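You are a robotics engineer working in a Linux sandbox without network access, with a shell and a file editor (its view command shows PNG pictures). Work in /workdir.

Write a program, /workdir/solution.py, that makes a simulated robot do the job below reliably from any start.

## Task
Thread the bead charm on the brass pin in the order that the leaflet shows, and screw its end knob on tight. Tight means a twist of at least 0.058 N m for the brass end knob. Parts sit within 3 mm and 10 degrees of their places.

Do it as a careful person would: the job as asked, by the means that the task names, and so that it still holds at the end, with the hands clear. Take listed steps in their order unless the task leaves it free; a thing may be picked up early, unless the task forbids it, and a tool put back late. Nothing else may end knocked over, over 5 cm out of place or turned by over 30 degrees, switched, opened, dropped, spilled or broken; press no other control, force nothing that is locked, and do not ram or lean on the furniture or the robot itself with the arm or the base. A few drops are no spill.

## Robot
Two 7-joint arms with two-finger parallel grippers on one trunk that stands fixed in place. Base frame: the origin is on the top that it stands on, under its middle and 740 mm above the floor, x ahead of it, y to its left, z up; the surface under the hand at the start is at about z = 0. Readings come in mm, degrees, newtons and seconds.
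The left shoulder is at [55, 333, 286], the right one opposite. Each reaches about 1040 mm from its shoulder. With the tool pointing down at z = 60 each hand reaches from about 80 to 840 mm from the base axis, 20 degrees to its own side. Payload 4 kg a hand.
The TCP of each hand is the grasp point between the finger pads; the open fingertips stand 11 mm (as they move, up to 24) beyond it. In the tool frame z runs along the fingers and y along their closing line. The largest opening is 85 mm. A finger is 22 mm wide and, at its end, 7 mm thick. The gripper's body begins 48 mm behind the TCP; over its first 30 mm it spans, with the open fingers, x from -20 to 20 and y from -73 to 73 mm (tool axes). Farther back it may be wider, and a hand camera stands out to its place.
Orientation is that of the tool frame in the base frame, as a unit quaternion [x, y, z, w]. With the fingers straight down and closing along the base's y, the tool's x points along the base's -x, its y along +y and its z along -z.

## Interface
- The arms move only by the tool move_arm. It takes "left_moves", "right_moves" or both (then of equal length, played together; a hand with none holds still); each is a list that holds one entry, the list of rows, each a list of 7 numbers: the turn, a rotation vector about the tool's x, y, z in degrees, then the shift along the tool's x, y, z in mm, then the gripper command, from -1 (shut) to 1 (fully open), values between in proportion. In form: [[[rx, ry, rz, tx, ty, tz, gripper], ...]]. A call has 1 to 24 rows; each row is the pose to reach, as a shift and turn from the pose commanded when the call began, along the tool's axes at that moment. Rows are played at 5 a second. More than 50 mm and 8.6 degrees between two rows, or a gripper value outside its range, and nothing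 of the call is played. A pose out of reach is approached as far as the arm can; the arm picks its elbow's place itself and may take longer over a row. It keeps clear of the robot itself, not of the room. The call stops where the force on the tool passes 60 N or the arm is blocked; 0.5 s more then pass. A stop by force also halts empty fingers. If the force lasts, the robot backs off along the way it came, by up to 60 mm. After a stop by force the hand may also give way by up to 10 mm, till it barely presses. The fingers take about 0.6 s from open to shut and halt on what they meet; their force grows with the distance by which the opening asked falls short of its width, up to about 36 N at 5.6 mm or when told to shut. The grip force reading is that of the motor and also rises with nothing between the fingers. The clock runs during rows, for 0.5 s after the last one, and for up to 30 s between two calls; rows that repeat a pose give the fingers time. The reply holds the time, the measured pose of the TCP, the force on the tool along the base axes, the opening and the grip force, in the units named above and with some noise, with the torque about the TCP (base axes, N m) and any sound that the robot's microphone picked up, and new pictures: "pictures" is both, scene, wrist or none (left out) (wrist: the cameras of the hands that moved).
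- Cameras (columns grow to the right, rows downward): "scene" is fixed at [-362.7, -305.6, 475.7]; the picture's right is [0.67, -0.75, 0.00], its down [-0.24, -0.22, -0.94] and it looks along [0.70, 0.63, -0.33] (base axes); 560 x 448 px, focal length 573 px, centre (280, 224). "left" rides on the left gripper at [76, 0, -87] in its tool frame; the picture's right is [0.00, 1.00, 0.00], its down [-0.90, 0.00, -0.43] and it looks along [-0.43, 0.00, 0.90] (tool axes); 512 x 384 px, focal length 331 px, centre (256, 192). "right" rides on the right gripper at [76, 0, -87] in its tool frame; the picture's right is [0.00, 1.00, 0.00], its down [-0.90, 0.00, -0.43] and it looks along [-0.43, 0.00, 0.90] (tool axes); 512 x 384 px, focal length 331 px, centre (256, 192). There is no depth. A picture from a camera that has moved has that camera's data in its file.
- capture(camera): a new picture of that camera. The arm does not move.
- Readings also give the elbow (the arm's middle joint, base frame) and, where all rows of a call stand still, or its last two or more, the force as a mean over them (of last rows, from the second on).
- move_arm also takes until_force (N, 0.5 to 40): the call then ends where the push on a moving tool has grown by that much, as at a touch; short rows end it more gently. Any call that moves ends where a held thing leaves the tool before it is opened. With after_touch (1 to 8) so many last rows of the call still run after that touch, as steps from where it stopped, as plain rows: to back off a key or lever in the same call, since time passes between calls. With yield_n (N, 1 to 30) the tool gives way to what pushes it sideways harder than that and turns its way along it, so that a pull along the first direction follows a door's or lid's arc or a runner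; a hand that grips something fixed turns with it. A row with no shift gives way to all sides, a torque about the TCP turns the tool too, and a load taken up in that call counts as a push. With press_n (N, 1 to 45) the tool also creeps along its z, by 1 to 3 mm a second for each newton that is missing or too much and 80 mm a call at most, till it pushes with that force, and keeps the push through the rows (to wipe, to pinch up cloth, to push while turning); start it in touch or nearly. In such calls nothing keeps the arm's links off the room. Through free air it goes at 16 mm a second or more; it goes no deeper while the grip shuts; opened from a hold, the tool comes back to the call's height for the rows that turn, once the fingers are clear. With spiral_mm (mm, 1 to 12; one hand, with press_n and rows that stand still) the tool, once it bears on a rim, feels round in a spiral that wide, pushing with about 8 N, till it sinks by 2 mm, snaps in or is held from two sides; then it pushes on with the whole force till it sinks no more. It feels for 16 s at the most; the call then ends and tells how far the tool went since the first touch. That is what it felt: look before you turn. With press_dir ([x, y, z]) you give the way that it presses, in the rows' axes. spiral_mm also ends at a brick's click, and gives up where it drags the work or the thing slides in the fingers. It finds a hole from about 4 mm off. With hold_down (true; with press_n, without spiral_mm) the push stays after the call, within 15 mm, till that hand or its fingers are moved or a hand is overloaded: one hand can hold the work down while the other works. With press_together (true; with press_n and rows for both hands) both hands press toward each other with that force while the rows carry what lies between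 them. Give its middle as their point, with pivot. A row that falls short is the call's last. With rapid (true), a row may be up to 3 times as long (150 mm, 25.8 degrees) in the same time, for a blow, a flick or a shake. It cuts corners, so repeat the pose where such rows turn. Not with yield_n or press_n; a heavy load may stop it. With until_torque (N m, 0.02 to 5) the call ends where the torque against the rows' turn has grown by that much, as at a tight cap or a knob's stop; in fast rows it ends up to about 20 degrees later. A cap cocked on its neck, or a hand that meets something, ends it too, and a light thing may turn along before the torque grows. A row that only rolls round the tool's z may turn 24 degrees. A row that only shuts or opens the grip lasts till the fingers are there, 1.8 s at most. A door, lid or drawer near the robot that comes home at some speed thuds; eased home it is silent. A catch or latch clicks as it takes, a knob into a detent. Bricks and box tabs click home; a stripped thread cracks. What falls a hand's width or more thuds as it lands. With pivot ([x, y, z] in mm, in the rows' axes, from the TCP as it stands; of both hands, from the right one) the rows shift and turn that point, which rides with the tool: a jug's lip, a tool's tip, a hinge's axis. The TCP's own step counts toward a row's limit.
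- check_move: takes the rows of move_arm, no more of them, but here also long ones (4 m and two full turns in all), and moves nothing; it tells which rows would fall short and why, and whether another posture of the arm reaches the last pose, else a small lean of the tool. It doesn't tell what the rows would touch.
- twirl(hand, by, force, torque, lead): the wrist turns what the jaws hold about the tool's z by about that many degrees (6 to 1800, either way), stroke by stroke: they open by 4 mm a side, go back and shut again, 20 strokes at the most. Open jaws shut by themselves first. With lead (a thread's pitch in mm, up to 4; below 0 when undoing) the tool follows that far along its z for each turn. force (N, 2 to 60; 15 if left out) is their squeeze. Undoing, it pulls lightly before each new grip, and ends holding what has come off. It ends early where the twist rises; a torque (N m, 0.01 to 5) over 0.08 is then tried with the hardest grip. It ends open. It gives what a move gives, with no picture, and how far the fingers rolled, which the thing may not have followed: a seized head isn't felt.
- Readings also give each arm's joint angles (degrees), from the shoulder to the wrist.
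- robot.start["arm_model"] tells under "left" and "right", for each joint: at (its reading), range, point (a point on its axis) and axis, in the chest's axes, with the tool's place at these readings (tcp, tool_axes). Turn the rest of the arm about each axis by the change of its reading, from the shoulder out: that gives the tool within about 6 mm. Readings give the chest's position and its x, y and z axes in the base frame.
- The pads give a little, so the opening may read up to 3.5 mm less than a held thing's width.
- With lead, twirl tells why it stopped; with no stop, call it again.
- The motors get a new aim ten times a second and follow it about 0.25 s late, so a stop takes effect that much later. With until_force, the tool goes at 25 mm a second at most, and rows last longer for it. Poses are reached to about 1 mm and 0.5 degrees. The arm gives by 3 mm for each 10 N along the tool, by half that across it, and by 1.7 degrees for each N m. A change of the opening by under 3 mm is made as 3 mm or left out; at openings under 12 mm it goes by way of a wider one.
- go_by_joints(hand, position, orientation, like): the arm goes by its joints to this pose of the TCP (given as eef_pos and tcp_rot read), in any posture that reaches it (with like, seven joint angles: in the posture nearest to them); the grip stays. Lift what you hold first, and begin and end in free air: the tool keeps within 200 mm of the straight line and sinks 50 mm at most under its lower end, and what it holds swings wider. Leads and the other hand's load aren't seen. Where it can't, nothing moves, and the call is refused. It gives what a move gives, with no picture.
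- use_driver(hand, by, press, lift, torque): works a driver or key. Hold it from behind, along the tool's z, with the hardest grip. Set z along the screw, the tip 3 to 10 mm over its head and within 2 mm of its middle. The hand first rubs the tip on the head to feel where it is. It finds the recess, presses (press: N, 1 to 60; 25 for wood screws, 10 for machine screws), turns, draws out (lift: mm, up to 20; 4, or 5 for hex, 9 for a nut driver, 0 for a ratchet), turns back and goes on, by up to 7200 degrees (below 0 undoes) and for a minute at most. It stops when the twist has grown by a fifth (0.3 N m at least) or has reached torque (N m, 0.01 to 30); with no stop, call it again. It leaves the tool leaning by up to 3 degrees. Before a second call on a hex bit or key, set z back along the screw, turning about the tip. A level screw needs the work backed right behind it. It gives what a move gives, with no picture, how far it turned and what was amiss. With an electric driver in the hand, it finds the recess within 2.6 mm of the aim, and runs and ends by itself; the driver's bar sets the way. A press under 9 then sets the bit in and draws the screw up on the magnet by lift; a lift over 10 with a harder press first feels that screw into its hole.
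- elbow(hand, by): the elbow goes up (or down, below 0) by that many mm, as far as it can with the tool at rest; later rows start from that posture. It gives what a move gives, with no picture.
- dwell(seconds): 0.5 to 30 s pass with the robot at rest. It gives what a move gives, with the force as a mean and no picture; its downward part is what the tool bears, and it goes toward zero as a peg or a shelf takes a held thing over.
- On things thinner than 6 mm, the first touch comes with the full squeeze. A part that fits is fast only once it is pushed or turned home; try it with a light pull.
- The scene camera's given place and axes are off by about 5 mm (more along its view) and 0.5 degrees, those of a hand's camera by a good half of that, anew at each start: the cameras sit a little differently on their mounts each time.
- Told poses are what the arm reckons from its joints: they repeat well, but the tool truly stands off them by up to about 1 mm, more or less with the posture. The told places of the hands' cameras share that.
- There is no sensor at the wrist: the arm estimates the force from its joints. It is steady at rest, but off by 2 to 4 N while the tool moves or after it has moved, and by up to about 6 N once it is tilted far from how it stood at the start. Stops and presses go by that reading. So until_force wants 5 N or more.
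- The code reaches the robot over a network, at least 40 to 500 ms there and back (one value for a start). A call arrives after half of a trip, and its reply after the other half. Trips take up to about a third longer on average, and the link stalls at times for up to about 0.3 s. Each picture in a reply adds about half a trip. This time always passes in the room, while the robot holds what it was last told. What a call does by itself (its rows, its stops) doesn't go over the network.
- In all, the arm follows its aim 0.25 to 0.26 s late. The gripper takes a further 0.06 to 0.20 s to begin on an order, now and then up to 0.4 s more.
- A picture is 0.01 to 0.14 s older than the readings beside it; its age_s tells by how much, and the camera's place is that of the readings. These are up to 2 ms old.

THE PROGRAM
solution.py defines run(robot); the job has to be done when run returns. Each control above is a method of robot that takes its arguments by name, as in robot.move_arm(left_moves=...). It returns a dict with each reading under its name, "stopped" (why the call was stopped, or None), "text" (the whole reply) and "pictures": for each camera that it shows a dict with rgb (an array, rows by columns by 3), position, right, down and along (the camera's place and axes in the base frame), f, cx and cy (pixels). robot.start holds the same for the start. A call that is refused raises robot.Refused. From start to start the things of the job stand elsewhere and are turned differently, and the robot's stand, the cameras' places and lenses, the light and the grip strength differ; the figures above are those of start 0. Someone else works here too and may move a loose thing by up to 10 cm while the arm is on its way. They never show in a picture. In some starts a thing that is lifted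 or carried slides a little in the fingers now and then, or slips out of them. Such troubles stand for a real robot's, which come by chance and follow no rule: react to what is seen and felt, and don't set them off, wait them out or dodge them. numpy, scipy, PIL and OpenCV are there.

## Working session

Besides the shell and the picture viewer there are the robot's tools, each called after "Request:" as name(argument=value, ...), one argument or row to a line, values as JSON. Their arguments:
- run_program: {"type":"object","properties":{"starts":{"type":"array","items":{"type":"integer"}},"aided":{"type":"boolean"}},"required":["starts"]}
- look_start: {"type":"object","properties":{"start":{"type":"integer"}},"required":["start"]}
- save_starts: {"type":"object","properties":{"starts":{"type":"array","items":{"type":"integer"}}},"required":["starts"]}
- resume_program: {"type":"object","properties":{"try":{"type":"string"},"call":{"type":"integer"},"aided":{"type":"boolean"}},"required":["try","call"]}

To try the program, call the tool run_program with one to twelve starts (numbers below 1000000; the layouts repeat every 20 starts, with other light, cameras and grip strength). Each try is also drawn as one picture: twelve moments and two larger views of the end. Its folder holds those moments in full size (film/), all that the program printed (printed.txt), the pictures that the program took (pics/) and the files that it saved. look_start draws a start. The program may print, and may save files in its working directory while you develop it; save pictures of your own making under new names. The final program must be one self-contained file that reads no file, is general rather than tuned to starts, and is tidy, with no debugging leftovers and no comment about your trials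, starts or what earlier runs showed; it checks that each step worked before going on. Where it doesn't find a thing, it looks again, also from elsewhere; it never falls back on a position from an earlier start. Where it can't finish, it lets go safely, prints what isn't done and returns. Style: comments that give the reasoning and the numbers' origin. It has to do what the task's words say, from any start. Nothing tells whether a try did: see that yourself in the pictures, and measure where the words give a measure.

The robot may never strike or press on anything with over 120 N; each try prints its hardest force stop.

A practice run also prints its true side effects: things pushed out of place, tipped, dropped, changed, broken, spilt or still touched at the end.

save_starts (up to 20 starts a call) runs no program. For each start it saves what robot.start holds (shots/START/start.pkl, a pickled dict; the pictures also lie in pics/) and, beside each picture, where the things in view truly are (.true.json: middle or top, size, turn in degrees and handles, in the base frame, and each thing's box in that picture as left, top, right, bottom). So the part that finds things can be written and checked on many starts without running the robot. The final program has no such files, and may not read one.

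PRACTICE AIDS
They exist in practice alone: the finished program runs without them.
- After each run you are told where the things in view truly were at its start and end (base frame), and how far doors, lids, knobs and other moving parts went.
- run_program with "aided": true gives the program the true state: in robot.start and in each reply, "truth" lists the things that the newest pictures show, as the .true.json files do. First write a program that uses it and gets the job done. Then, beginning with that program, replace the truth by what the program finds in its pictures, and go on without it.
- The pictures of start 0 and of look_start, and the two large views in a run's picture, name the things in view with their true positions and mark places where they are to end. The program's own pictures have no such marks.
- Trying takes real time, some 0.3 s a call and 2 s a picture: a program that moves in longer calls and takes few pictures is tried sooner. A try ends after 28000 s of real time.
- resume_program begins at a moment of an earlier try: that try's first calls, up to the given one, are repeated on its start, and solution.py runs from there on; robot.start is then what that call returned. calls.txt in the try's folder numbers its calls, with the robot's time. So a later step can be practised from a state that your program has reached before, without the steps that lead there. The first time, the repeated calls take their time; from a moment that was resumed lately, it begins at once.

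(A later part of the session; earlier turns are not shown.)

```bash
cd /workdir && cat src/c_bench.py src/e_plan.py
```

```text
# ----------------------------------------------------------------------------- what is in the way

# Heights over the bench, as measured from pictures of the kit.
PIN_TOP, COLLAR_TOP = 163.0, 29.0   # the pin's tip; the collar on which the beads stand
CHARM_TOP = 173.0       # the top of the knob when it is screwed home
BOARD_TOP = 11.0        # a bead board; its pegs stand 5 mm higher
PLATE_TOP, BLOCK_TOP = 7.5, 25.0    # the pin holder's two steps
LEAFLET_RUN = 0.73      # the leaflet leans back by this much for each mm of height
FINGERTIP = 24.3        # how far the nearly shut fingertips stand beyond the TCP
TRAVEL = 225.0          # a TCP height at which fingers and load pass over the pin


def hand_boxes(opening):
    """The hand as boxes (low corner, high corner) in the tool frame, for y >= 0; the other
    half is its mirror image. From the data sheet and from photographs of the hand; all but
    the fingers are 4 to 6 mm larger than life, as a margin."""
    g = opening / 2
    return np.array([
        [[-11, g, -14], [11, g + 7.5, FINGERTIP]],      # pad
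        [[-9, g, -14], [9, g + 13, 18]],                # the pad's carrier
        [[-19, g - 2, -40], [19, g + 42, -9]],          # lower links
        [[-25, 0, -105], [25, 74, -36]],                # palm and upper links
        [[-44, 0, -190], [44, 44, -95]],                # body
        [[-63, 0, -125], [-30, 20, -78]],               # connector
        [[40, 0, -128], [104, 21, -78]],                # camera
        [[30, 0, -176], [86, 54, -128]],                # the wrist's own sensor housing
        [[-52, 0, -310], [52, 52, -190]],               # wrist
    ], float)


def depth_in(outline, xy):
    """How far a place lies inside an outline; negative outside."""
    return cv2.pointPolygonTest(outline, (float(xy[0]), float(xy[1])), True)


def slab(centre, half_x, half_y, top):
    x, y = np.meshgrid(np.linspace(-half_x, half_x, 13), np.linspace(-half_y, half_y, 21))
    return np.c_[x.ravel() + centre[0], y.ravel() + centre[1], np.full(x.size, top), np.zeros(x.size)]


class Bench:
    """The room round the job: the wall on the left, the leaflet ahead, and what stands between."""

    def __init__(self, arms):
        self.arms = arms
        self.pin = None                     # x, y
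        self.wall = self.leaflet = None     # the wall's y; x and slant of the leaflet's foot
        self.boards, self.pegs = [], np.zeros((0, 2))   # outlines; x, y
        self.foreign = []                   # outlines of boards that carry another kit
        self.parts = {}                     # loose parts by name
        self.stack = COLLAR_TOP             # top of what is on the pin

    def set_boards(self, rectangles):
        """A bead board is 104 by 160 mm, with six pegs at 52 mm from each other."""
        self.boards, self.foreign, self.pegs = [], [], np.zeros((0, 2))
        for middle, sides, turn in rectangles:
            if sides[0] > sides[1]:
                sides, turn = sides[::-1], turn + 90
            if np.abs(np.subtract(sides, (104, 160))).max() < 14:
                self.boards.append(cv2.boxPoints((middle, (104, 160), turn)))
                for size in ((52, 104), (52, 0)):
                    self.pegs = np.r_[self.pegs, cv2.boxPoints((middle, size, turn))]
            else:
                self.boards.append(cv2.boxPoints((middle, sides, turn)))
                if abs(middle[1] - self.pin[1]) > 250:
                    self.foreign.append(self.boards[-1])

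    def leaflet_x(self, y, z):
        return self.leaflet[0] + self.leaflet[1] * (y - self.pin[1]) + LEAFLET_RUN * z

    def support(self, xy):
        """Height of the surface on which a part with its centre at this place stands."""
        dx, dy = np.abs(xy[:2] - self.pin)
        if dx < 26 and dy < 50:
            return BLOCK_TOP if dy < 34 else PLATE_TOP
        return BOARD_TOP if any(depth_in(board, xy) > -2 for board in self.boards) else 0.0

    def settle(self, view, part):
        """Move a part along the line of sight, down to the first surface that would carry it."""
        for z in (BLOCK_TOP, BOARD_TOP, PLATE_TOP, 0.0):
            centre = view.level(part.centre, z + rest_height(part.kind, part.axis))
            if self.support(centre) >= z:
                return part._replace(centre=centre)

    def may_lie(self, view, spot, margin):
        """Whether what shows at this spot may be a loose part, and is not on the leaflet, on
        the wall, on the pin or on another kit's board."""
        heights = np.arange(BLOCK_TOP, self.stack + 1, 2.0)
        return (spot[0] < self.leaflet_x(spot[1], 0) + margin and spot[1] < self.wall + 5 + margin
                and all(np.linalg.norm(view.level(spot, z)[:2] - self.pin) > 12 for z in heights)
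                and all(depth_in(board, view.level(spot, z)) < 0 for board in self.foreign for z in (10, 70)))

    def obstacles(self, near, skip=None):
        """Balls (x, y, z, radius) that stand for the things round a place."""
        z = np.arange(BLOCK_TOP, PIN_TOP + 1, 4.0)
        balls = [np.c_[np.tile(self.pin, (len(z), 1)), z, np.where(z < self.stack, 13.0, 4.0)],
                 slab(self.pin, 24, 48.5, PLATE_TOP), slab(self.pin, 24, 33.5, BLOCK_TOP),
                 [[self.pin[0], self.pin[1] + dy, PLATE_TOP - 1, 4.0] for dy in (-41, 41)],
                 np.c_[self.pegs, np.tile([BOARD_TOP + 3.5, 2.0], (len(self.pegs), 1))],
                 [[*p.centre, p.kind.radius + 1] for name, p in self.parts.items() if name != skip]]
        for outline in self.boards:
            ring = outline.reshape(-1, 2)
            for a, b in zip(ring, np.roll(ring, 1, 0)):
                edge = np.linspace(a, b, int(np.linalg.norm(b - a) / 3) + 2)
                balls.append(np.c_[edge, np.tile([BOARD_TOP - 0.5, 0.0], (len(edge), 1))])
        for outline in self.foreign:        # whatever stands there is taken as 90 mm high
            spots = lattice(*[np.arange(a, b, 15) for a, b in zip(outline.min(0), outline.max(0))])
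            balls.append([[*xy, 70.0, 20.0] for xy in spots.reshape(-1, 2) if depth_in(outline, xy) > 30])
        balls = np.concatenate([np.reshape(b, (-1, 4)) for b in balls])
        # Only the fingers come down to low things; tall ones count within the camera's sweep.
        balls = balls[np.linalg.norm(balls[:, :2] - near[:2], axis=1) < np.where(balls[:, 2] > 20, 200, 70)]
        # The robot's own feet: the two arms' columns, and the trunk with its plate.
        feet = [[*arm.points[0, :2], z, 58.0] for arm in self.arms.values() for z in range(0, 330, 30)]
        return np.r_[balls, feet, [[x, 0, z, 55.0] for x in (0, 45) for z in (30, 80)]]

    def plane_room(self, poses, opening):
        """The least gap from the hand to the wall, the leaflet and, its fingers apart, the boards."""
        corners = np.array([lattice(*zip(low * [1, 0, 1] - high * [0, 1, 0], high)).reshape(-1, 3)
                            for low, high in hand_boxes(opening)]).reshape(-1, 3)
        x, y, z = (orientation(poses[:, 3], poses[:, 4]) @ corners.T + poses[:, :3, None]).transpose(1, 0, 2)
        gap = np.minimum(self.wall - y, (self.leaflet_x(y, z) - x) / np.hypot(1, LEAFLET_RUN))
        return np.minimum(gap.min(1), z[:, 16:].min(1) - BOARD_TOP)

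    def hand_room(self, poses, opening, skip=None):
        """The least gap between the hand and anything else, for many poses round one place."""
        balls = self.obstacles(poses[:, :3].mean(0), skip).astype(np.float32)
        local = np.float32((balls[None, :, :3] - poses[:, None, :3]) @ orientation(poses[:, 3], poses[:, 4]))
        local[..., 1] = np.abs(local[..., 1])
        room = self.plane_room(poses, opening)
        for low, high in np.float32(hand_boxes(opening)):
            out = np.maximum(low - local, local - high)
            gap = np.linalg.norm(np.maximum(out, 0), axis=2) + np.minimum(out.max(2), 0)
            room = np.minimum(room, (gap - balls[:, 3]).min(1))
        return room

    def arm_room(self, poses, points, name):
        """The least gap of an arm, its links as balls of 60 mm, to the room and the other arm."""
        def chain(p, tcp, frames):
            t = np.linspace(0, 1, 5)[:, None]
            links = [p[:, a, None] * (1 - t) + p[:, b, None] * t for a, b in ((2, 3), (3, 5), (5, 6))]
            hand = np.array([[0, 0, -20], [0, 0, -80], [50, 0, -110]]) @ frames.transpose(0, 2, 1)
            return np.concatenate(links + [tcp[:, None] + hand], 1)
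        other = self.arms["right" if name == "left" else "left"]
        tcp, frames, joints, _ = other.forward(other.joints[None])
        own = chain(points, poses[:, :3], orientation(poses[:, 3], poses[:, 4]))
        theirs = np.r_[chain(joints, tcp, frames)[0], joints[0, :2]]
        apart = np.linalg.norm(own[:, :, None] - theirs, axis=3).min((1, 2)) - 125
        return np.minimum.reduce([apart, self.wall - own[:, :-3, 1].max(1) - 65, self.plane_room(poses, 24)])

    def free_spot(self, skip):
        """A bare place, far from everything, where the left hand can come straight down."""
        spots = self.pin + lattice(np.arange(-180.0, 200, 10), np.arange(-270.0, 150, 10)).reshape(-1, 2)
        from_base = np.linalg.norm(spots - self.arms["left"].points[0, :2], axis=1)
        gaps = [[-depth_in(board, xy) for xy in spots] for board in self.boards]
        gaps += [np.linalg.norm(spots - p.centre[:2], axis=1) - 12 for name, p in self.parts.items() if name != skip]
        gaps += [np.linalg.norm(spots - self.pin, axis=1) - 70, self.leaflet_x(spots[:, 1], 0) - 25 - spots[:, 0],
                 from_base - 240, 600 - from_base, spots[:, 0] - 130]
        return spots[np.min(gaps, axis=0).argmax()]


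# ----------------------------------------------------------------------------- choosing a grasp

# The left hand threads with its camera on the wall's side, so that the right hand can watch
# from the other side, between the fingers. From there it also has half a turn for the knob.
THREAD_YAW = 270.0
LOOK_GAP = 28.0         # a held part's centre over the tip, so that it does not hide the tip
PIN_IN_HAND = 58.0      # how far the pin may stand out over a held bead, short of the palm
HOVER = 45.0            # the last look at a part is from this far over the grasp

# offset: the part's centre in the tool frame. upright: the hand's tilt at which its bore is
# vertical. ready: it can go on the pin as it is held, else it is to be set down elsewhere.
Grasp = namedtuple("Grasp", "pose opening offset upright ready")


def holding_at(point, offset, yaw, tilt):
    """The poses at which a part that is held at this offset has its centre at this point."""
    yaw, tilt = np.broadcast_arrays(yaw, tilt)
    tcp = point - (orientation(yaw, tilt) @ offset[..., None])[..., 0]
    return np.concatenate([tcp, yaw[..., None], tilt[..., None]], -1)


def raised(poses, z=TRAVEL):
    poses = np.array(poses, float)
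    poses[..., 2] = np.maximum(poses[..., 2], z)
    return poses


def way(bench, start, goal):
    """Waypoints from start to goal: straight up, across, straight down. The hand turns only
    within 130 mm of the pin, where its camera swings clear of the wall and the robot."""
    start, goal = np.broadcast_arrays(start, goal)
    inner = raised([start, goal])
    out = inner[..., :2] - bench.pin
    inner[..., :2] -= out * (1 - 130 / np.maximum(np.linalg.norm(out, axis=-1, keepdims=True), 130))
    return np.stack([start, raised(start), *inner, raised(goal), goal], -2)


def within_wrist(arm, point, yaws):
    """Of the yaws that are whole turns apart, those that the wrist's last joint allows here."""
    x, y = point[:2] - arm.points[0, :2]
    azimuth = np.degrees(np.arctan2(y, x))
    return azimuth + (yaws - azimuth) % 360 - (360 if arm.name == "right" else 0)


def first_open(arm, ways, joints):
    """The first of these ways that the arm can follow from this posture."""
    for k in range(0, len(ways), 80):
        good = arm.can_follow(ways[k:k + 80], joints)
        if good.any():
            return k + int(good.argmax())
    return None


def choose_grasp(bench, arm, part, start, joints, ready, failed):
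    """The best grasp of a part for an arm at this pose and posture, or None.
    failed lists the poses that did not work on it."""
    kind, axis = part.kind, part.axis
    yaws = within_wrist(arm, part.centre, np.degrees(np.arctan2(axis[1], axis[0])) + np.arange(0, 360, 10))
    # A part that is only to be moved may also be taken off the pads' middle.
    yaw, tilt, slide = lattice(yaws, np.arange(-50.0, 41, 5), [0] if ready else [0, 5]).reshape(-1, 3).T
    level = orientation(yaw, 0)
    upright = tilt - np.degrees(np.arctan2(level[..., 0] @ axis, axis[2]))
    upright = (upright + 180) % 360 - 180 if kind is KNOB else (upright + 90) % 180 - 90
    skew = np.abs(level[..., 1] @ axis)

    # The pads' lowest corner stays 1.7 mm over the support. The more the hand leans, the
    # nearer to that corner the part has to lie: inset from the pad's side, bite from its end.
    room_below = rest_height(kind, axis) - 1.7
    sin, cos = np.sin(np.radians(np.abs(tilt))), np.cos(np.radians(tilt))
    inset = np.maximum(room_below / (sin + cos), 11 - 0.4 * np.abs(tilt)) + slide
    bite = (room_below - inset * sin) / cos
    offset = np.c_[np.sign(tilt) * (11 - inset), 0 * bite, FINGERTIP - bite]
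    poses = holding_at(part.centre, offset, yaw, tilt)
    opening = 2 * (kind.radius if axis[2] == 1 else max(kind.radius, kind.height / 2)) + 9

    room = bench.hand_room(poses, opening, kind.name)
    cost = np.abs(tilt) / 10 + 0.7 * np.maximum(7 - room, 0) + np.abs(yaw - start[3]) / 250
    for pose in failed:
        cost += 5 * (np.abs((yaw - pose[3] + 90) % 180 - 90) < 25) * (np.abs(tilt - pose[4]) < 15)
    if not ready:
        cost += np.abs(upright - np.clip(upright, -45, 35)) / 3 + 40 * skew + slide / 2
        fits = (room > 0.5) & (bite > 2)
    elif kind is KNOB:      # the wrist can only twirl it about the tool's own axis
        fits = (room > 0.5) & (tilt == 0) & (axis[2] == 1)
    else:                   # a bore that leans by over 50 degrees is not seen well enough
        fits = (room > 0.5) & (upright >= -5) & (upright <= 36) & (skew < 0.03) & (axis[2] > 0.64)
    order = [k for k in np.argsort(cost) if fits[k]][:400]
    if not order:
        return None

    ways = way(bench, start, poses[order])
    if ready:
        low = np.append(bench.pin, max(PIN_TOP - PIN_IN_HAND, bench.stack + kind.height / 2))
        at_pin = holding_at(low, offset[order], THREAD_YAW, upright[order])
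        ways = np.concatenate([ways, way(bench, poses[order], at_pin)], 1)
        if kind is KNOB:
            ways = np.concatenate([ways, at_pin[:, None] - [0, 0, 0, 180, 0]], 1)
    k = first_open(arm, ways, joints)
    if k is None:
        return None
    k = order[k]
    return Grasp(poses[k], opening, offset[k], upright[k], ready)


def choose_release(bench, arm, part, grasp):
    """The pose at which to set a held part down on a free spot, as upright as may be."""
    spot = np.append(bench.free_spot(part.kind.name), 0)
    yaws = within_wrist(arm, spot, np.arange(0.0, 360, 10))
    best = np.clip(grasp.upright, -50, 40)
    yaw, tilt = lattice(yaws, best - np.sign(best) * np.arange(0, 21, 5)).reshape(-1, 2).T
    # The part hangs 1 mm over the bench, or as much more as the pads' lower corner needs.
    lean, angle = np.radians(tilt - grasp.upright), np.radians(tilt)
    hang = [rest_height(part.kind, np.array([np.sin(a), 0, np.cos(a)])) + 1 for a in lean]
    corner = ((11 - np.sign(tilt) * grasp.offset[0]) * np.abs(np.sin(angle))
              + (FINGERTIP - grasp.offset[2]) * np.cos(angle) + 1.5)
    poses = holding_at(spot + np.maximum(hang, corner)[:, None] * UP, grasp.offset, yaw, tilt)
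    room = bench.hand_room(poses, grasp.opening, part.kind.name)
    cost = np.abs(tilt - best) + np.maximum(10 - room, 0) + np.abs(yaw - arm.pose[3]) / 100
    poses = poses[[k for k in np.argsort(cost) if room[k] > 0.5]]
    k = first_open(arm, way(bench, arm.pose, poses), arm.joints)
    return None if k is None else poses[k]
```

```bash
cd /workdir && cat src/f_job.py
```

```text
# ----------------------------------------------------------------------------- the job

PITCH = 0.7             # the knob's thread (M4); it takes about six turns
STROKE = 176.0          # the turn of one stroke, within what the wrist's last joint allows
# The twists that end the running down and the tightening. The task asks for 0.058 N m, and
# the pads hold the knob up to about 0.12 N m.
SNUG, TIGHT = 0.07, 0.09

# Twists of the upper arm to start out with. For high looks the upper arm leans back, and with
# LOOKING_TWIST that is away from the wall.
TWISTS, LOOKING_TWIST = {"left": (-10, 30, -50), "right": (15, -20, 45)}, -50
# Postures, as joint angles.
LEFT_ALOFT = np.array([0.0, -30, 0, 60, 0, 60, 0])      # leaning back, to make room for the right arm
RIGHT_PARKED = np.array([-22.0, 29, 13, 120, 112, -99, -27])    # the hand nearly level, its camera on top
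RIGHT_TURNING = np.array([0.0, 0, 0, 125, 20, 0, 20])   # on the way there: wrist straight, arm drawn in

# Looks from above: x and y from the pin, yaw, tilt. At a tilt of -25 the camera looks straight
# down. The first three cover the job's place; the others are for a part that has strayed.
LOOKS = [(35, 0, 270, -25), (35, 0, 180, -25), (35, 0, 90, -25), (60, -170, 90, -25), (-40, -150, 180, 0),
         (20, 60, 180, 5), (110, -60, 180, -40), (40, 110, 270, -25)]
LOOK_HEIGHT = 330.0


class Job:
    def __init__(self, robot):
        self.robot = robot
        self.left, self.right = Arm(self, "left"), Arm(self, "right")
        self.bench = Bench({"left": self.left, "right": self.right})
        self.order, self.done = None, []    # the kinds to put on the pin; those that are on it
        self.held = None                    # arm, part and grasp while a part is in a hand
        self.right_at = None                # "park", "watch", or None when it is elsewhere
        self.tip = None                     # the pin's tip as last seen

    def call(self, name, **arguments):
        try:
            reply = getattr(self.robot, name)(**arguments)
        except self.robot.Refused as refusal:
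            raise Retry(f"{name} was refused: {refusal}") from None
        trace(self, name, arguments, reply)  #DEBUG
        if "left_eef_pos" in reply:
            self.left.read(reply)
            self.right.read(reply)
        return reply

    # ------------------------------------------------------------------------- getting about

    def travel(self, arm, goal, **options):
        arm.go(*way(self.bench, arm.pose, np.array(goal, float))[1:], **options)

    def go_home(self, arm, twist):
        """Draw an arm in till its upper arm stands upright, and only then twist that and turn
        the hand: at home both are well clear of everything."""
        pose, joints = arm.home(twist)
        if arm is self.right and self.right_at:
            self.place_right("park")
            self.right_at, drawn_in = None, RIGHT_TURNING
        else:
            if arm.tcp[2] < TRAVEL - 5:
                arm.go(*way(self.bench, arm.pose, arm.pose)[1:3])
            drawn_in = np.append(arm.home(np.clip(arm.joints[2], -135, 135))[1][:6], arm.joints[6])
        arm.swing(drawn_in, joints, yaw=pose[3])

    def place_right(self, place):
        """The right hand parks out of the left one's way, or watches the pin from 190 mm."""
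        right, last = self.right, self.right_at
        if last is None:
            self.go_home(right, 0)
            right.swing(RIGHT_TURNING, RIGHT_PARKED, yaw=-100.0)
            self.right_at = last = "park"
        if place != last:
            eye = np.append(self.bench.pin + [10, -190], 240)
            watch = holding_at(eye, np.array([76, 0, -87.0]), -78.0, -80.0)
            park = np.array([*right.forward(RIGHT_PARKED[None])[0][0], -100, -80])
            # It goes out and in by a point from which it passes over whatever stands on the bench.
            self.right_at = "between"
            right.go(watch + [20, -70, 70, 0, 0], watch if place == "watch" else park)
            self.right_at = place

    def left_to_work(self):
        """The right hand parked, and the left one down from aloft if it has been there."""
        self.place_right("park")
        if self.left.tcp[2] > 500:
            self.go_home(self.left, TWISTS["left"][0])

    # ------------------------------------------------------------------------- looking

    def look_from(self, look):
        """A view from above by the left hand, or None where it cannot get there."""
        pose = np.array([*(self.bench.pin + look[:2]), LOOK_HEIGHT, *look[2:]])
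        left, (home, joints) = self.left, self.left.home(LOOKING_TWIST)
        if self.bench.leaflet and not left.can_follow(way(self.bench, left.pose, pose)[None], left.joints)[0]:
            if not left.can_follow(way(self.bench, home, pose)[None], joints)[0]:
                return None
            self.go_home(left, LOOKING_TWIST)
        self.travel(self.left, pose, opening=85)
        return self.left.view()

    def survey(self):
        """Find the pin, the room round it and the parts, and read the leaflet."""
        bench, left = self.bench, self.left
        for arm in (left, self.right):
            shift = camera_shift(View(self.robot.start["pictures"][arm.name], arm))
            shift = camera_shift(arm.view()) if shift is None else shift
            arm.camera_shift = np.zeros(3) if shift is None else shift
        self.place_right("park")
        first = np.array([340, 230, LOOK_HEIGHT, 180, -25.0])
        self.go_home(left, LOOKING_TWIST)
        for dx, dy in ((0, 0), (-90, 0), (90, 0), (0, -200)):
            left.go(first + [dx, dy, 0, 0, 0])
            bench.pin = find_holder([left.view()])
            if bench.pin is not None:
                break
        else:
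            raise GiveUp("the pin's holder is not to be seen")

        views = [self.look_from(look) for look in LOOKS[:3]]
        for look in LOOKS[3:] + [None]:
            wall, leaflet = find_wall(views, bench.pin), find_leaflet(views, bench.pin)
            if wall and leaflet:
                break
            if look is None:
                raise GiveUp("the wall or the leaflet is not to be seen")
            views.append(self.look_from(look))
        bench.wall, bench.leaflet = wall, leaflet

        # Map once as told, to learn how the camera is turned, and then again with that known.
        for last in (False, True):
            holder = find_holder(views)
            bench.pin = bench.pin if holder is None else holder
            bench.set_boards(find_boards(views))
            sightings = [find_parts(view, bench) for view in views]
            if not last:
                left.camera_turn = camera_turn(views, sightings)
                for view in views:
                    view.turn(left.camera_turn)
        bench.leaflet = find_leaflet(views, bench.pin) or leaflet
        for part in sorted((p for seen in sightings for p in seen.values()), key=lambda p: p.score):
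            bench.parts[part.kind.name] = part
        self.tip = np.append(bench.pin, PIN_TOP)
        note("survey", bench.pin, bench.wall, bench.leaflet, np.degrees(left.camera_turn), len(bench.boards), len(bench.foreign), bench.parts.values())  #DEBUG

        # The order counts once two views agree on it; closer looks follow if need be.
        readings = [read_leaflet(view, bench) for view in views]
        foot = bench.leaflet[0] - bench.pin[0]
        for dy in (50, -40, 110, -120, None):
            agreed = [order for order in readings if order and readings.count(order) > 1]
            if agreed:
                self.order = [*max(agreed, key=agreed.count), KNOB]
                return
            view = dy is not None and self.look_from((foot - 110, dy, 180, -40))
            readings += [read_leaflet(view, bench)] if view else []
        raise GiveUp("the leaflet cannot be read")

    def take_note(self, view, wanted=None):
        """Enter the loose parts that a view shows clearly, and the wanted one even if faintly."""
        for name, part in find_parts(view, self.bench).items():
            known = self.bench.parts.get(name)
            if part.kind not in self.done and (part.score > CLEAR or part.kind is wanted):
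                if known is None or np.linalg.norm(known.centre - part.centre) > 7:
                    self.bench.parts[name] = part

    def search(self, kind, ruled_out):
        """Look for a part from one place after another; a faint likeness is the last resort."""
        self.left_to_work()
        faint = []
        for view in filter(None, map(self.look_from, LOOKS)):
            self.take_note(view, kind)
            part = self.bench.parts.pop(kind.name, None)
            if part and all(np.linalg.norm(part.centre - spot) > 10 for spot in ruled_out):
                faint.append(part)
                if part.score > CLEAR:
                    break
        if not faint:
            raise Retry("it is not to be seen")
        self.bench.parts[kind.name] = max(faint, key=lambda p: p.score)

    def look_closely(self, arm, part):
        """The part's exact place and lie, from just over it; None if it is not there."""
        view = arm.view()
        seen = judged(view, lie_of(view, fit(view, part.kind, part.centre, part.axis[None], 7, bore=True)))
        note("close", [seen], mismatch(colour_of(view, seen), part.kind.colour))  #DEBUG
        del self.bench.parts[part.kind.name]
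        self.take_note(view)
        if seen.score < FAINT + 0.08:
            return None
        height = self.bench.support(part.centre) + rest_height(part.kind, seen.axis)
        seen = self.bench.parts[part.kind.name] = seen._replace(centre=view.level(seen.centre, height))
        return seen

    # ------------------------------------------------------------------------- picking up

    def prepare(self, part, failed):
        """Choose arm and grasp, and bring the arms into the postures for it. Best is a grasp
        by the left hand that is fit for the pin; else either hand has to move the part first."""
        bench = self.bench
        if self.right_at is None and self.left.tcp[2] > 500:
            grasp = choose_grasp(bench, self.right, part, self.right.pose, self.right.joints, False, failed)
            if grasp:
                return self.right, grasp
        self.left_to_work()
        for arm, ready in ((self.left, True), (self.left, False), (self.right, False)):
            if arm is self.right:
                self.go_home(self.left, 0)
                self.left.swing(LEFT_ALOFT, yaw=180.0)
            else:
                grasp = choose_grasp(bench, arm, part, arm.pose, arm.joints, ready, failed)
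                if grasp:
                    return arm, grasp
            for twist in TWISTS[arm.name]:
                if choose_grasp(bench, arm, part, *arm.home(twist), ready, failed):
                    self.go_home(arm, twist)
                    grasp = choose_grasp(bench, arm, part, arm.pose, arm.joints, ready, failed)
                    if grasp:
                        return arm, grasp
        raise Retry("neither hand can get at it")

    def pick(self, kind, failed, ruled_out):
        """Take a part from the bench. It is looked at from just over it, since it may have
        been moved, and the grasp is chosen anew until what is seen agrees with the plan."""
        bench, best = self.bench, None
        for _ in range(6):
            if kind.name not in bench.parts:
                self.search(kind, ruled_out)
            part = bench.parts[kind.name]
            arm, grasp = self.prepare(part, failed)
            note("grasp", arm.name, grasp)  #DEBUG
            self.travel(arm, grasp.pose + [0, 0, HOVER, 0, 0], opening=grasp.opening)
            seen = self.look_closely(arm, part)
            if seen is None:
                ruled_out += [part.centre] * (part.score < CLEAR)
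                best = None
                continue
            # Of several looks at a part that has not moved, the best one tells its lie.
            if best and np.linalg.norm(best.centre - seen.centre) < 4 and best.score > seen.score - 0.03:
                seen = bench.parts[kind.name] = seen._replace(axis=best.axis, score=best.score)
            best = seen
            pose = grasp.pose + np.append(seen.centre - part.centre, [0, 0])
            if seen.axis @ part.axis > 0.997 and bench.hand_room(pose[None], grasp.opening, kind.name)[0] > 0:
                break
        else:
            raise Retry("it does not stay in view")

        failed.append(pose)
        arm.go(pose + [0, 0, 30, 0, 0])
        arm.move(pose, step=5, until_force=10)
        if arm.tcp[2] > pose[2] + 2.5:
            raise Retry("the fingers met something on the way down")
        arm.move(pose, opening=0, wait=3)
        del bench.parts[kind.name]
        self.held = arm, seen, grasp._replace(pose=pose)
        self.check_hold()
        self.carry(pose + [0, 0, HOVER, 0, 0], step=20)
        failed.pop()

    def has_hold(self):
        """The pads give, so the opening reads up to 3.5 mm under the width of what they hold."""
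        arm, part, _ = self.held
        return 2 * part.kind.radius - 4.5 < arm.width < max(2 * part.kind.radius, part.kind.height) + 3.5

    def check_hold(self):
        if not self.has_hold():
            raise Retry(f"it is not in the fingers, which are {self.held[0].width} mm apart")

    def carry(self, *poses, **options):
        self.held[0].go(*poses, **options)
        self.check_hold()

    def set_down(self):
        """Put the held part on a free spot, or else back where it was."""
        arm, part, grasp = self.held
        if arm is self.left:
            self.place_right("park")
        pose = choose_release(self.bench, arm, part, grasp)
        pose = grasp.pose + [0, 0, 1, 0, 0] if pose is None else pose
        note("release", pose)  #DEBUG
        self.carry(*way(self.bench, arm.pose, pose + [0, 0, 20, 0, 0])[1:])
        arm.move(pose, step=4, until_force=7)
        centre = arm.tcp + arm.frame @ grasp.offset
        arm.move(arm.pose, opening=grasp.opening + 4, wait=3)
        self.held = None
        arm.go(arm.pose + [0, 0, HOVER, 0, 0], step=20)
        centre[2] = self.bench.support(centre) + part.kind.height / 2
        self.bench.parts[part.kind.name] = Part(part.kind, centre, UP, CLEAR)

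    # ------------------------------------------------------------------------- at the pin

    def aim(self):
        """Hold the part just over the pin and see both with both cameras. Returns the pose
        that puts its underside on the tip; the cameras' own errors drop out of that."""
        left, (_, part, grasp) = self.left, self.held
        over = holding_at(self.tip + LOOK_GAP * UP, grasp.offset, THREAD_YAW, grasp.upright)
        for rise in (0, 5, 10):
            self.carry(over + [0, 0, rise, 0, 0])
            self.place_right("watch")
            own, side = left.view(), self.right.view()
            guess = left.tcp + left.frame @ grasp.offset
            parts = [fit(view, part.kind, guess, UP[None], 7) for view in (own, side)]
            tips = [find_tip(view, self.tip) for view in (own, side)]
            note("aim", guess, parts, tips)  #DEBUG
            if any(tip is None for tip in tips) or min(p.score for p in parts) < 0.35:
                continue
            centre, tip = meet(own, parts[0].centre, side, parts[1].centre), meet(own, tips[0], side, tips[1])
            # Both cameras see the offset along the closing line, so they have to agree on that.
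            along = [(p.centre - t)[0] for p, t in zip(parts, tips)]
            note("met", centre, tip, along, left.frame.T @ (centre - left.tcp), grasp.offset)  #DEBUG
            if abs(along[0] - along[1]) < 1.5 and abs(tip[2] - PIN_TOP) < 5:
                self.tip = tip
                self.held = left, part, grasp._replace(offset=left.frame.T @ (centre - left.tcp))
                shift = tip + part.kind.height / 2 * UP - centre
                return np.array([*(left.tcp + shift), THREAD_YAW, grasp.upright])
        raise Retry("it cannot be lined up with the pin")

    def feed(self, depth, enough):
        """Lower the held part over the pin's tip by depth, or till it meets something. If that
        is short of enough it sits on the tip: lift it and aim again."""
        left, (_, part, grasp) = self.left, self.held
        over = holding_at(self.tip + LOOK_GAP * UP, grasp.offset, THREAD_YAW, grasp.upright)
        self.carry(*way(self.bench, left.pose, over)[1:])
        for _ in range(3):
            touch = self.aim()
            # The arm lands within about 1 mm; a second try at the same pose halves that.
            for _ in range(3):
                self.carry(touch + [0, 0, 4, 0, 0], step=10)
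                if np.linalg.norm(left.tcp[:2] - touch[:2]) < 0.4:
                    break
            left.move(touch - [0, 0, depth, 0, 0], step=2, until_force=6)
            note("fed", touch, left.pose, touch[2] - left.tcp[2])  #DEBUG
            self.check_hold()
            if touch[2] - left.tcp[2] >= enough:
                return touch
        self.carry(touch + [0, 0, 20, 0, 0])
        raise Retry("it does not go over the pin's tip")

    def thread(self):
        """Put the held bead over the pin, take it as far down as the hand can, and let go."""
        left, kind = self.left, self.held[1].kind
        touch = self.feed(12, 7)
        low = max(PIN_TOP - PIN_IN_HAND, self.bench.stack + kind.height / 2 + 3)
        depth = PIN_TOP + kind.height / 2 - low
        left.move(touch - [0, 0, depth, 0, 0], step=5, until_force=7)
        self.let_go()

    def screw(self):
        """Set the held knob on the pin's thread and turn it down till it is tight."""
        left = self.left
        # The tip goes about 2.7 mm into the knob before the threads meet.
        self.feed(6, 1.5)
        start, turned = left.pose, 0.0
        start[3:] = THREAD_YAW, 0
        self.held = None
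        for torque, most in ((SNUG, 8 * 360), (TIGHT, 9 * 360)):
            while True:
                reply = self.call("twirl", hand="left", by=STROKE, force=30, torque=torque, lead=PITCH)
                turned += reply["fingers rolled"]
                left.yaw -= reply["fingers rolled"]
                # Each stroke starts from the same pose, lower by the thread's lead; left to
                # itself the wrist would run into its stop and swing the elbow into the wall.
                left.go(start - [0, 0, PITCH * min(turned / 360, 6.5), 0, 0], opening=26)
                if reply["stopped"] or turned > most:
                    break
            if "twist" not in (reply["stopped"] or ""):
                raise Retry(f"it does not tighten: {reply['stopped']}")
        self.let_go()

    def let_go(self):
        """Open the left hand and take it straight up."""
        self.left.move(self.left.pose, opening=36, wait=3)
        self.held = None
        self.left.go(raised(self.left.pose))

    def is_on_pin(self, kind):
        """Whether the side view shows this part in its place on the pin."""
        self.place_right("watch")
        view = self.right.view()
        z = CHARM_TOP - KNOB.height / 2 if kind is KNOB else self.bench.stack + kind.height / 2
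        place = np.array([*self.tip[:2], z + self.tip[2] - PIN_TOP])
        seen = fit(view, kind, place, UP[None], 5)
        note("on pin", place, [seen], colour_of(view, seen), mismatch(colour_of(view, seen), kind.colour))  #DEBUG
        return seen.score > 0.4

    # ------------------------------------------------------------------------- the whole

    def recover(self):
        """After a failed attempt: hands empty and up, so that the next one starts clean."""
        if self.held and self.has_hold():
            self.held[0].go(raised(self.held[0].pose))
            self.set_down()
        self.held = None
        for arm in (self.left, self.right):
            if arm.tcp[2] < TRAVEL - 5 and not (arm is self.right and self.right_at):
                arm.move(arm.pose, opening=max(arm.width, 30), wait=2)
                arm.go(raised(arm.pose))

    def mount(self, kind):
        """Get one part onto the pin, in as many attempts as is reasonable."""
        failed, ruled_out = [], []
        for _ in range(10):
            at_pin = False
            try:
                self.recover()
                self.pick(kind, failed, ruled_out)
                if not self.held[2].ready:
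                    self.set_down()
                    self.left_to_work()
                    continue
                at_pin = True
                self.screw() if kind is KNOB else self.thread()
            except Retry as trouble:
                print(f"{kind.name}: {trouble}")
                note("RETRY", kind.name, trouble)  #DEBUG
                # A bead that left the fingers over the pin may well have gone down it.
                if kind is KNOB or not at_pin or self.has_hold():
                    continue
                self.let_go()
            if self.is_on_pin(kind):
                return
        raise GiveUp(f"the {kind.name} could not be put on")

    def work(self):
        self.survey()
        print("The leaflet shows:", ", ".join(kind.name for kind in self.order))
        for kind in self.order:
            self.mount(kind)
            self.done.append(kind)
            self.bench.stack += kind.height
            note("done", kind.name)  #DEBUG
        print("The charm is threaded and its knob is tight.")


def run(robot):
    job = Job(robot)
    try:
        job.work()
    except (GiveUp, Retry) as trouble:
        undone = [kind.name for kind in job.order if kind not in job.done] if job.order else ["everything"]
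        print(f"Stopped: {trouble}. Not done: {', '.join(undone)}.")
    try:
        job.recover()
        job.place_right("park")
    except Retry as trouble:
        print(f"The hands could not be cleared: {trouble}.")
```

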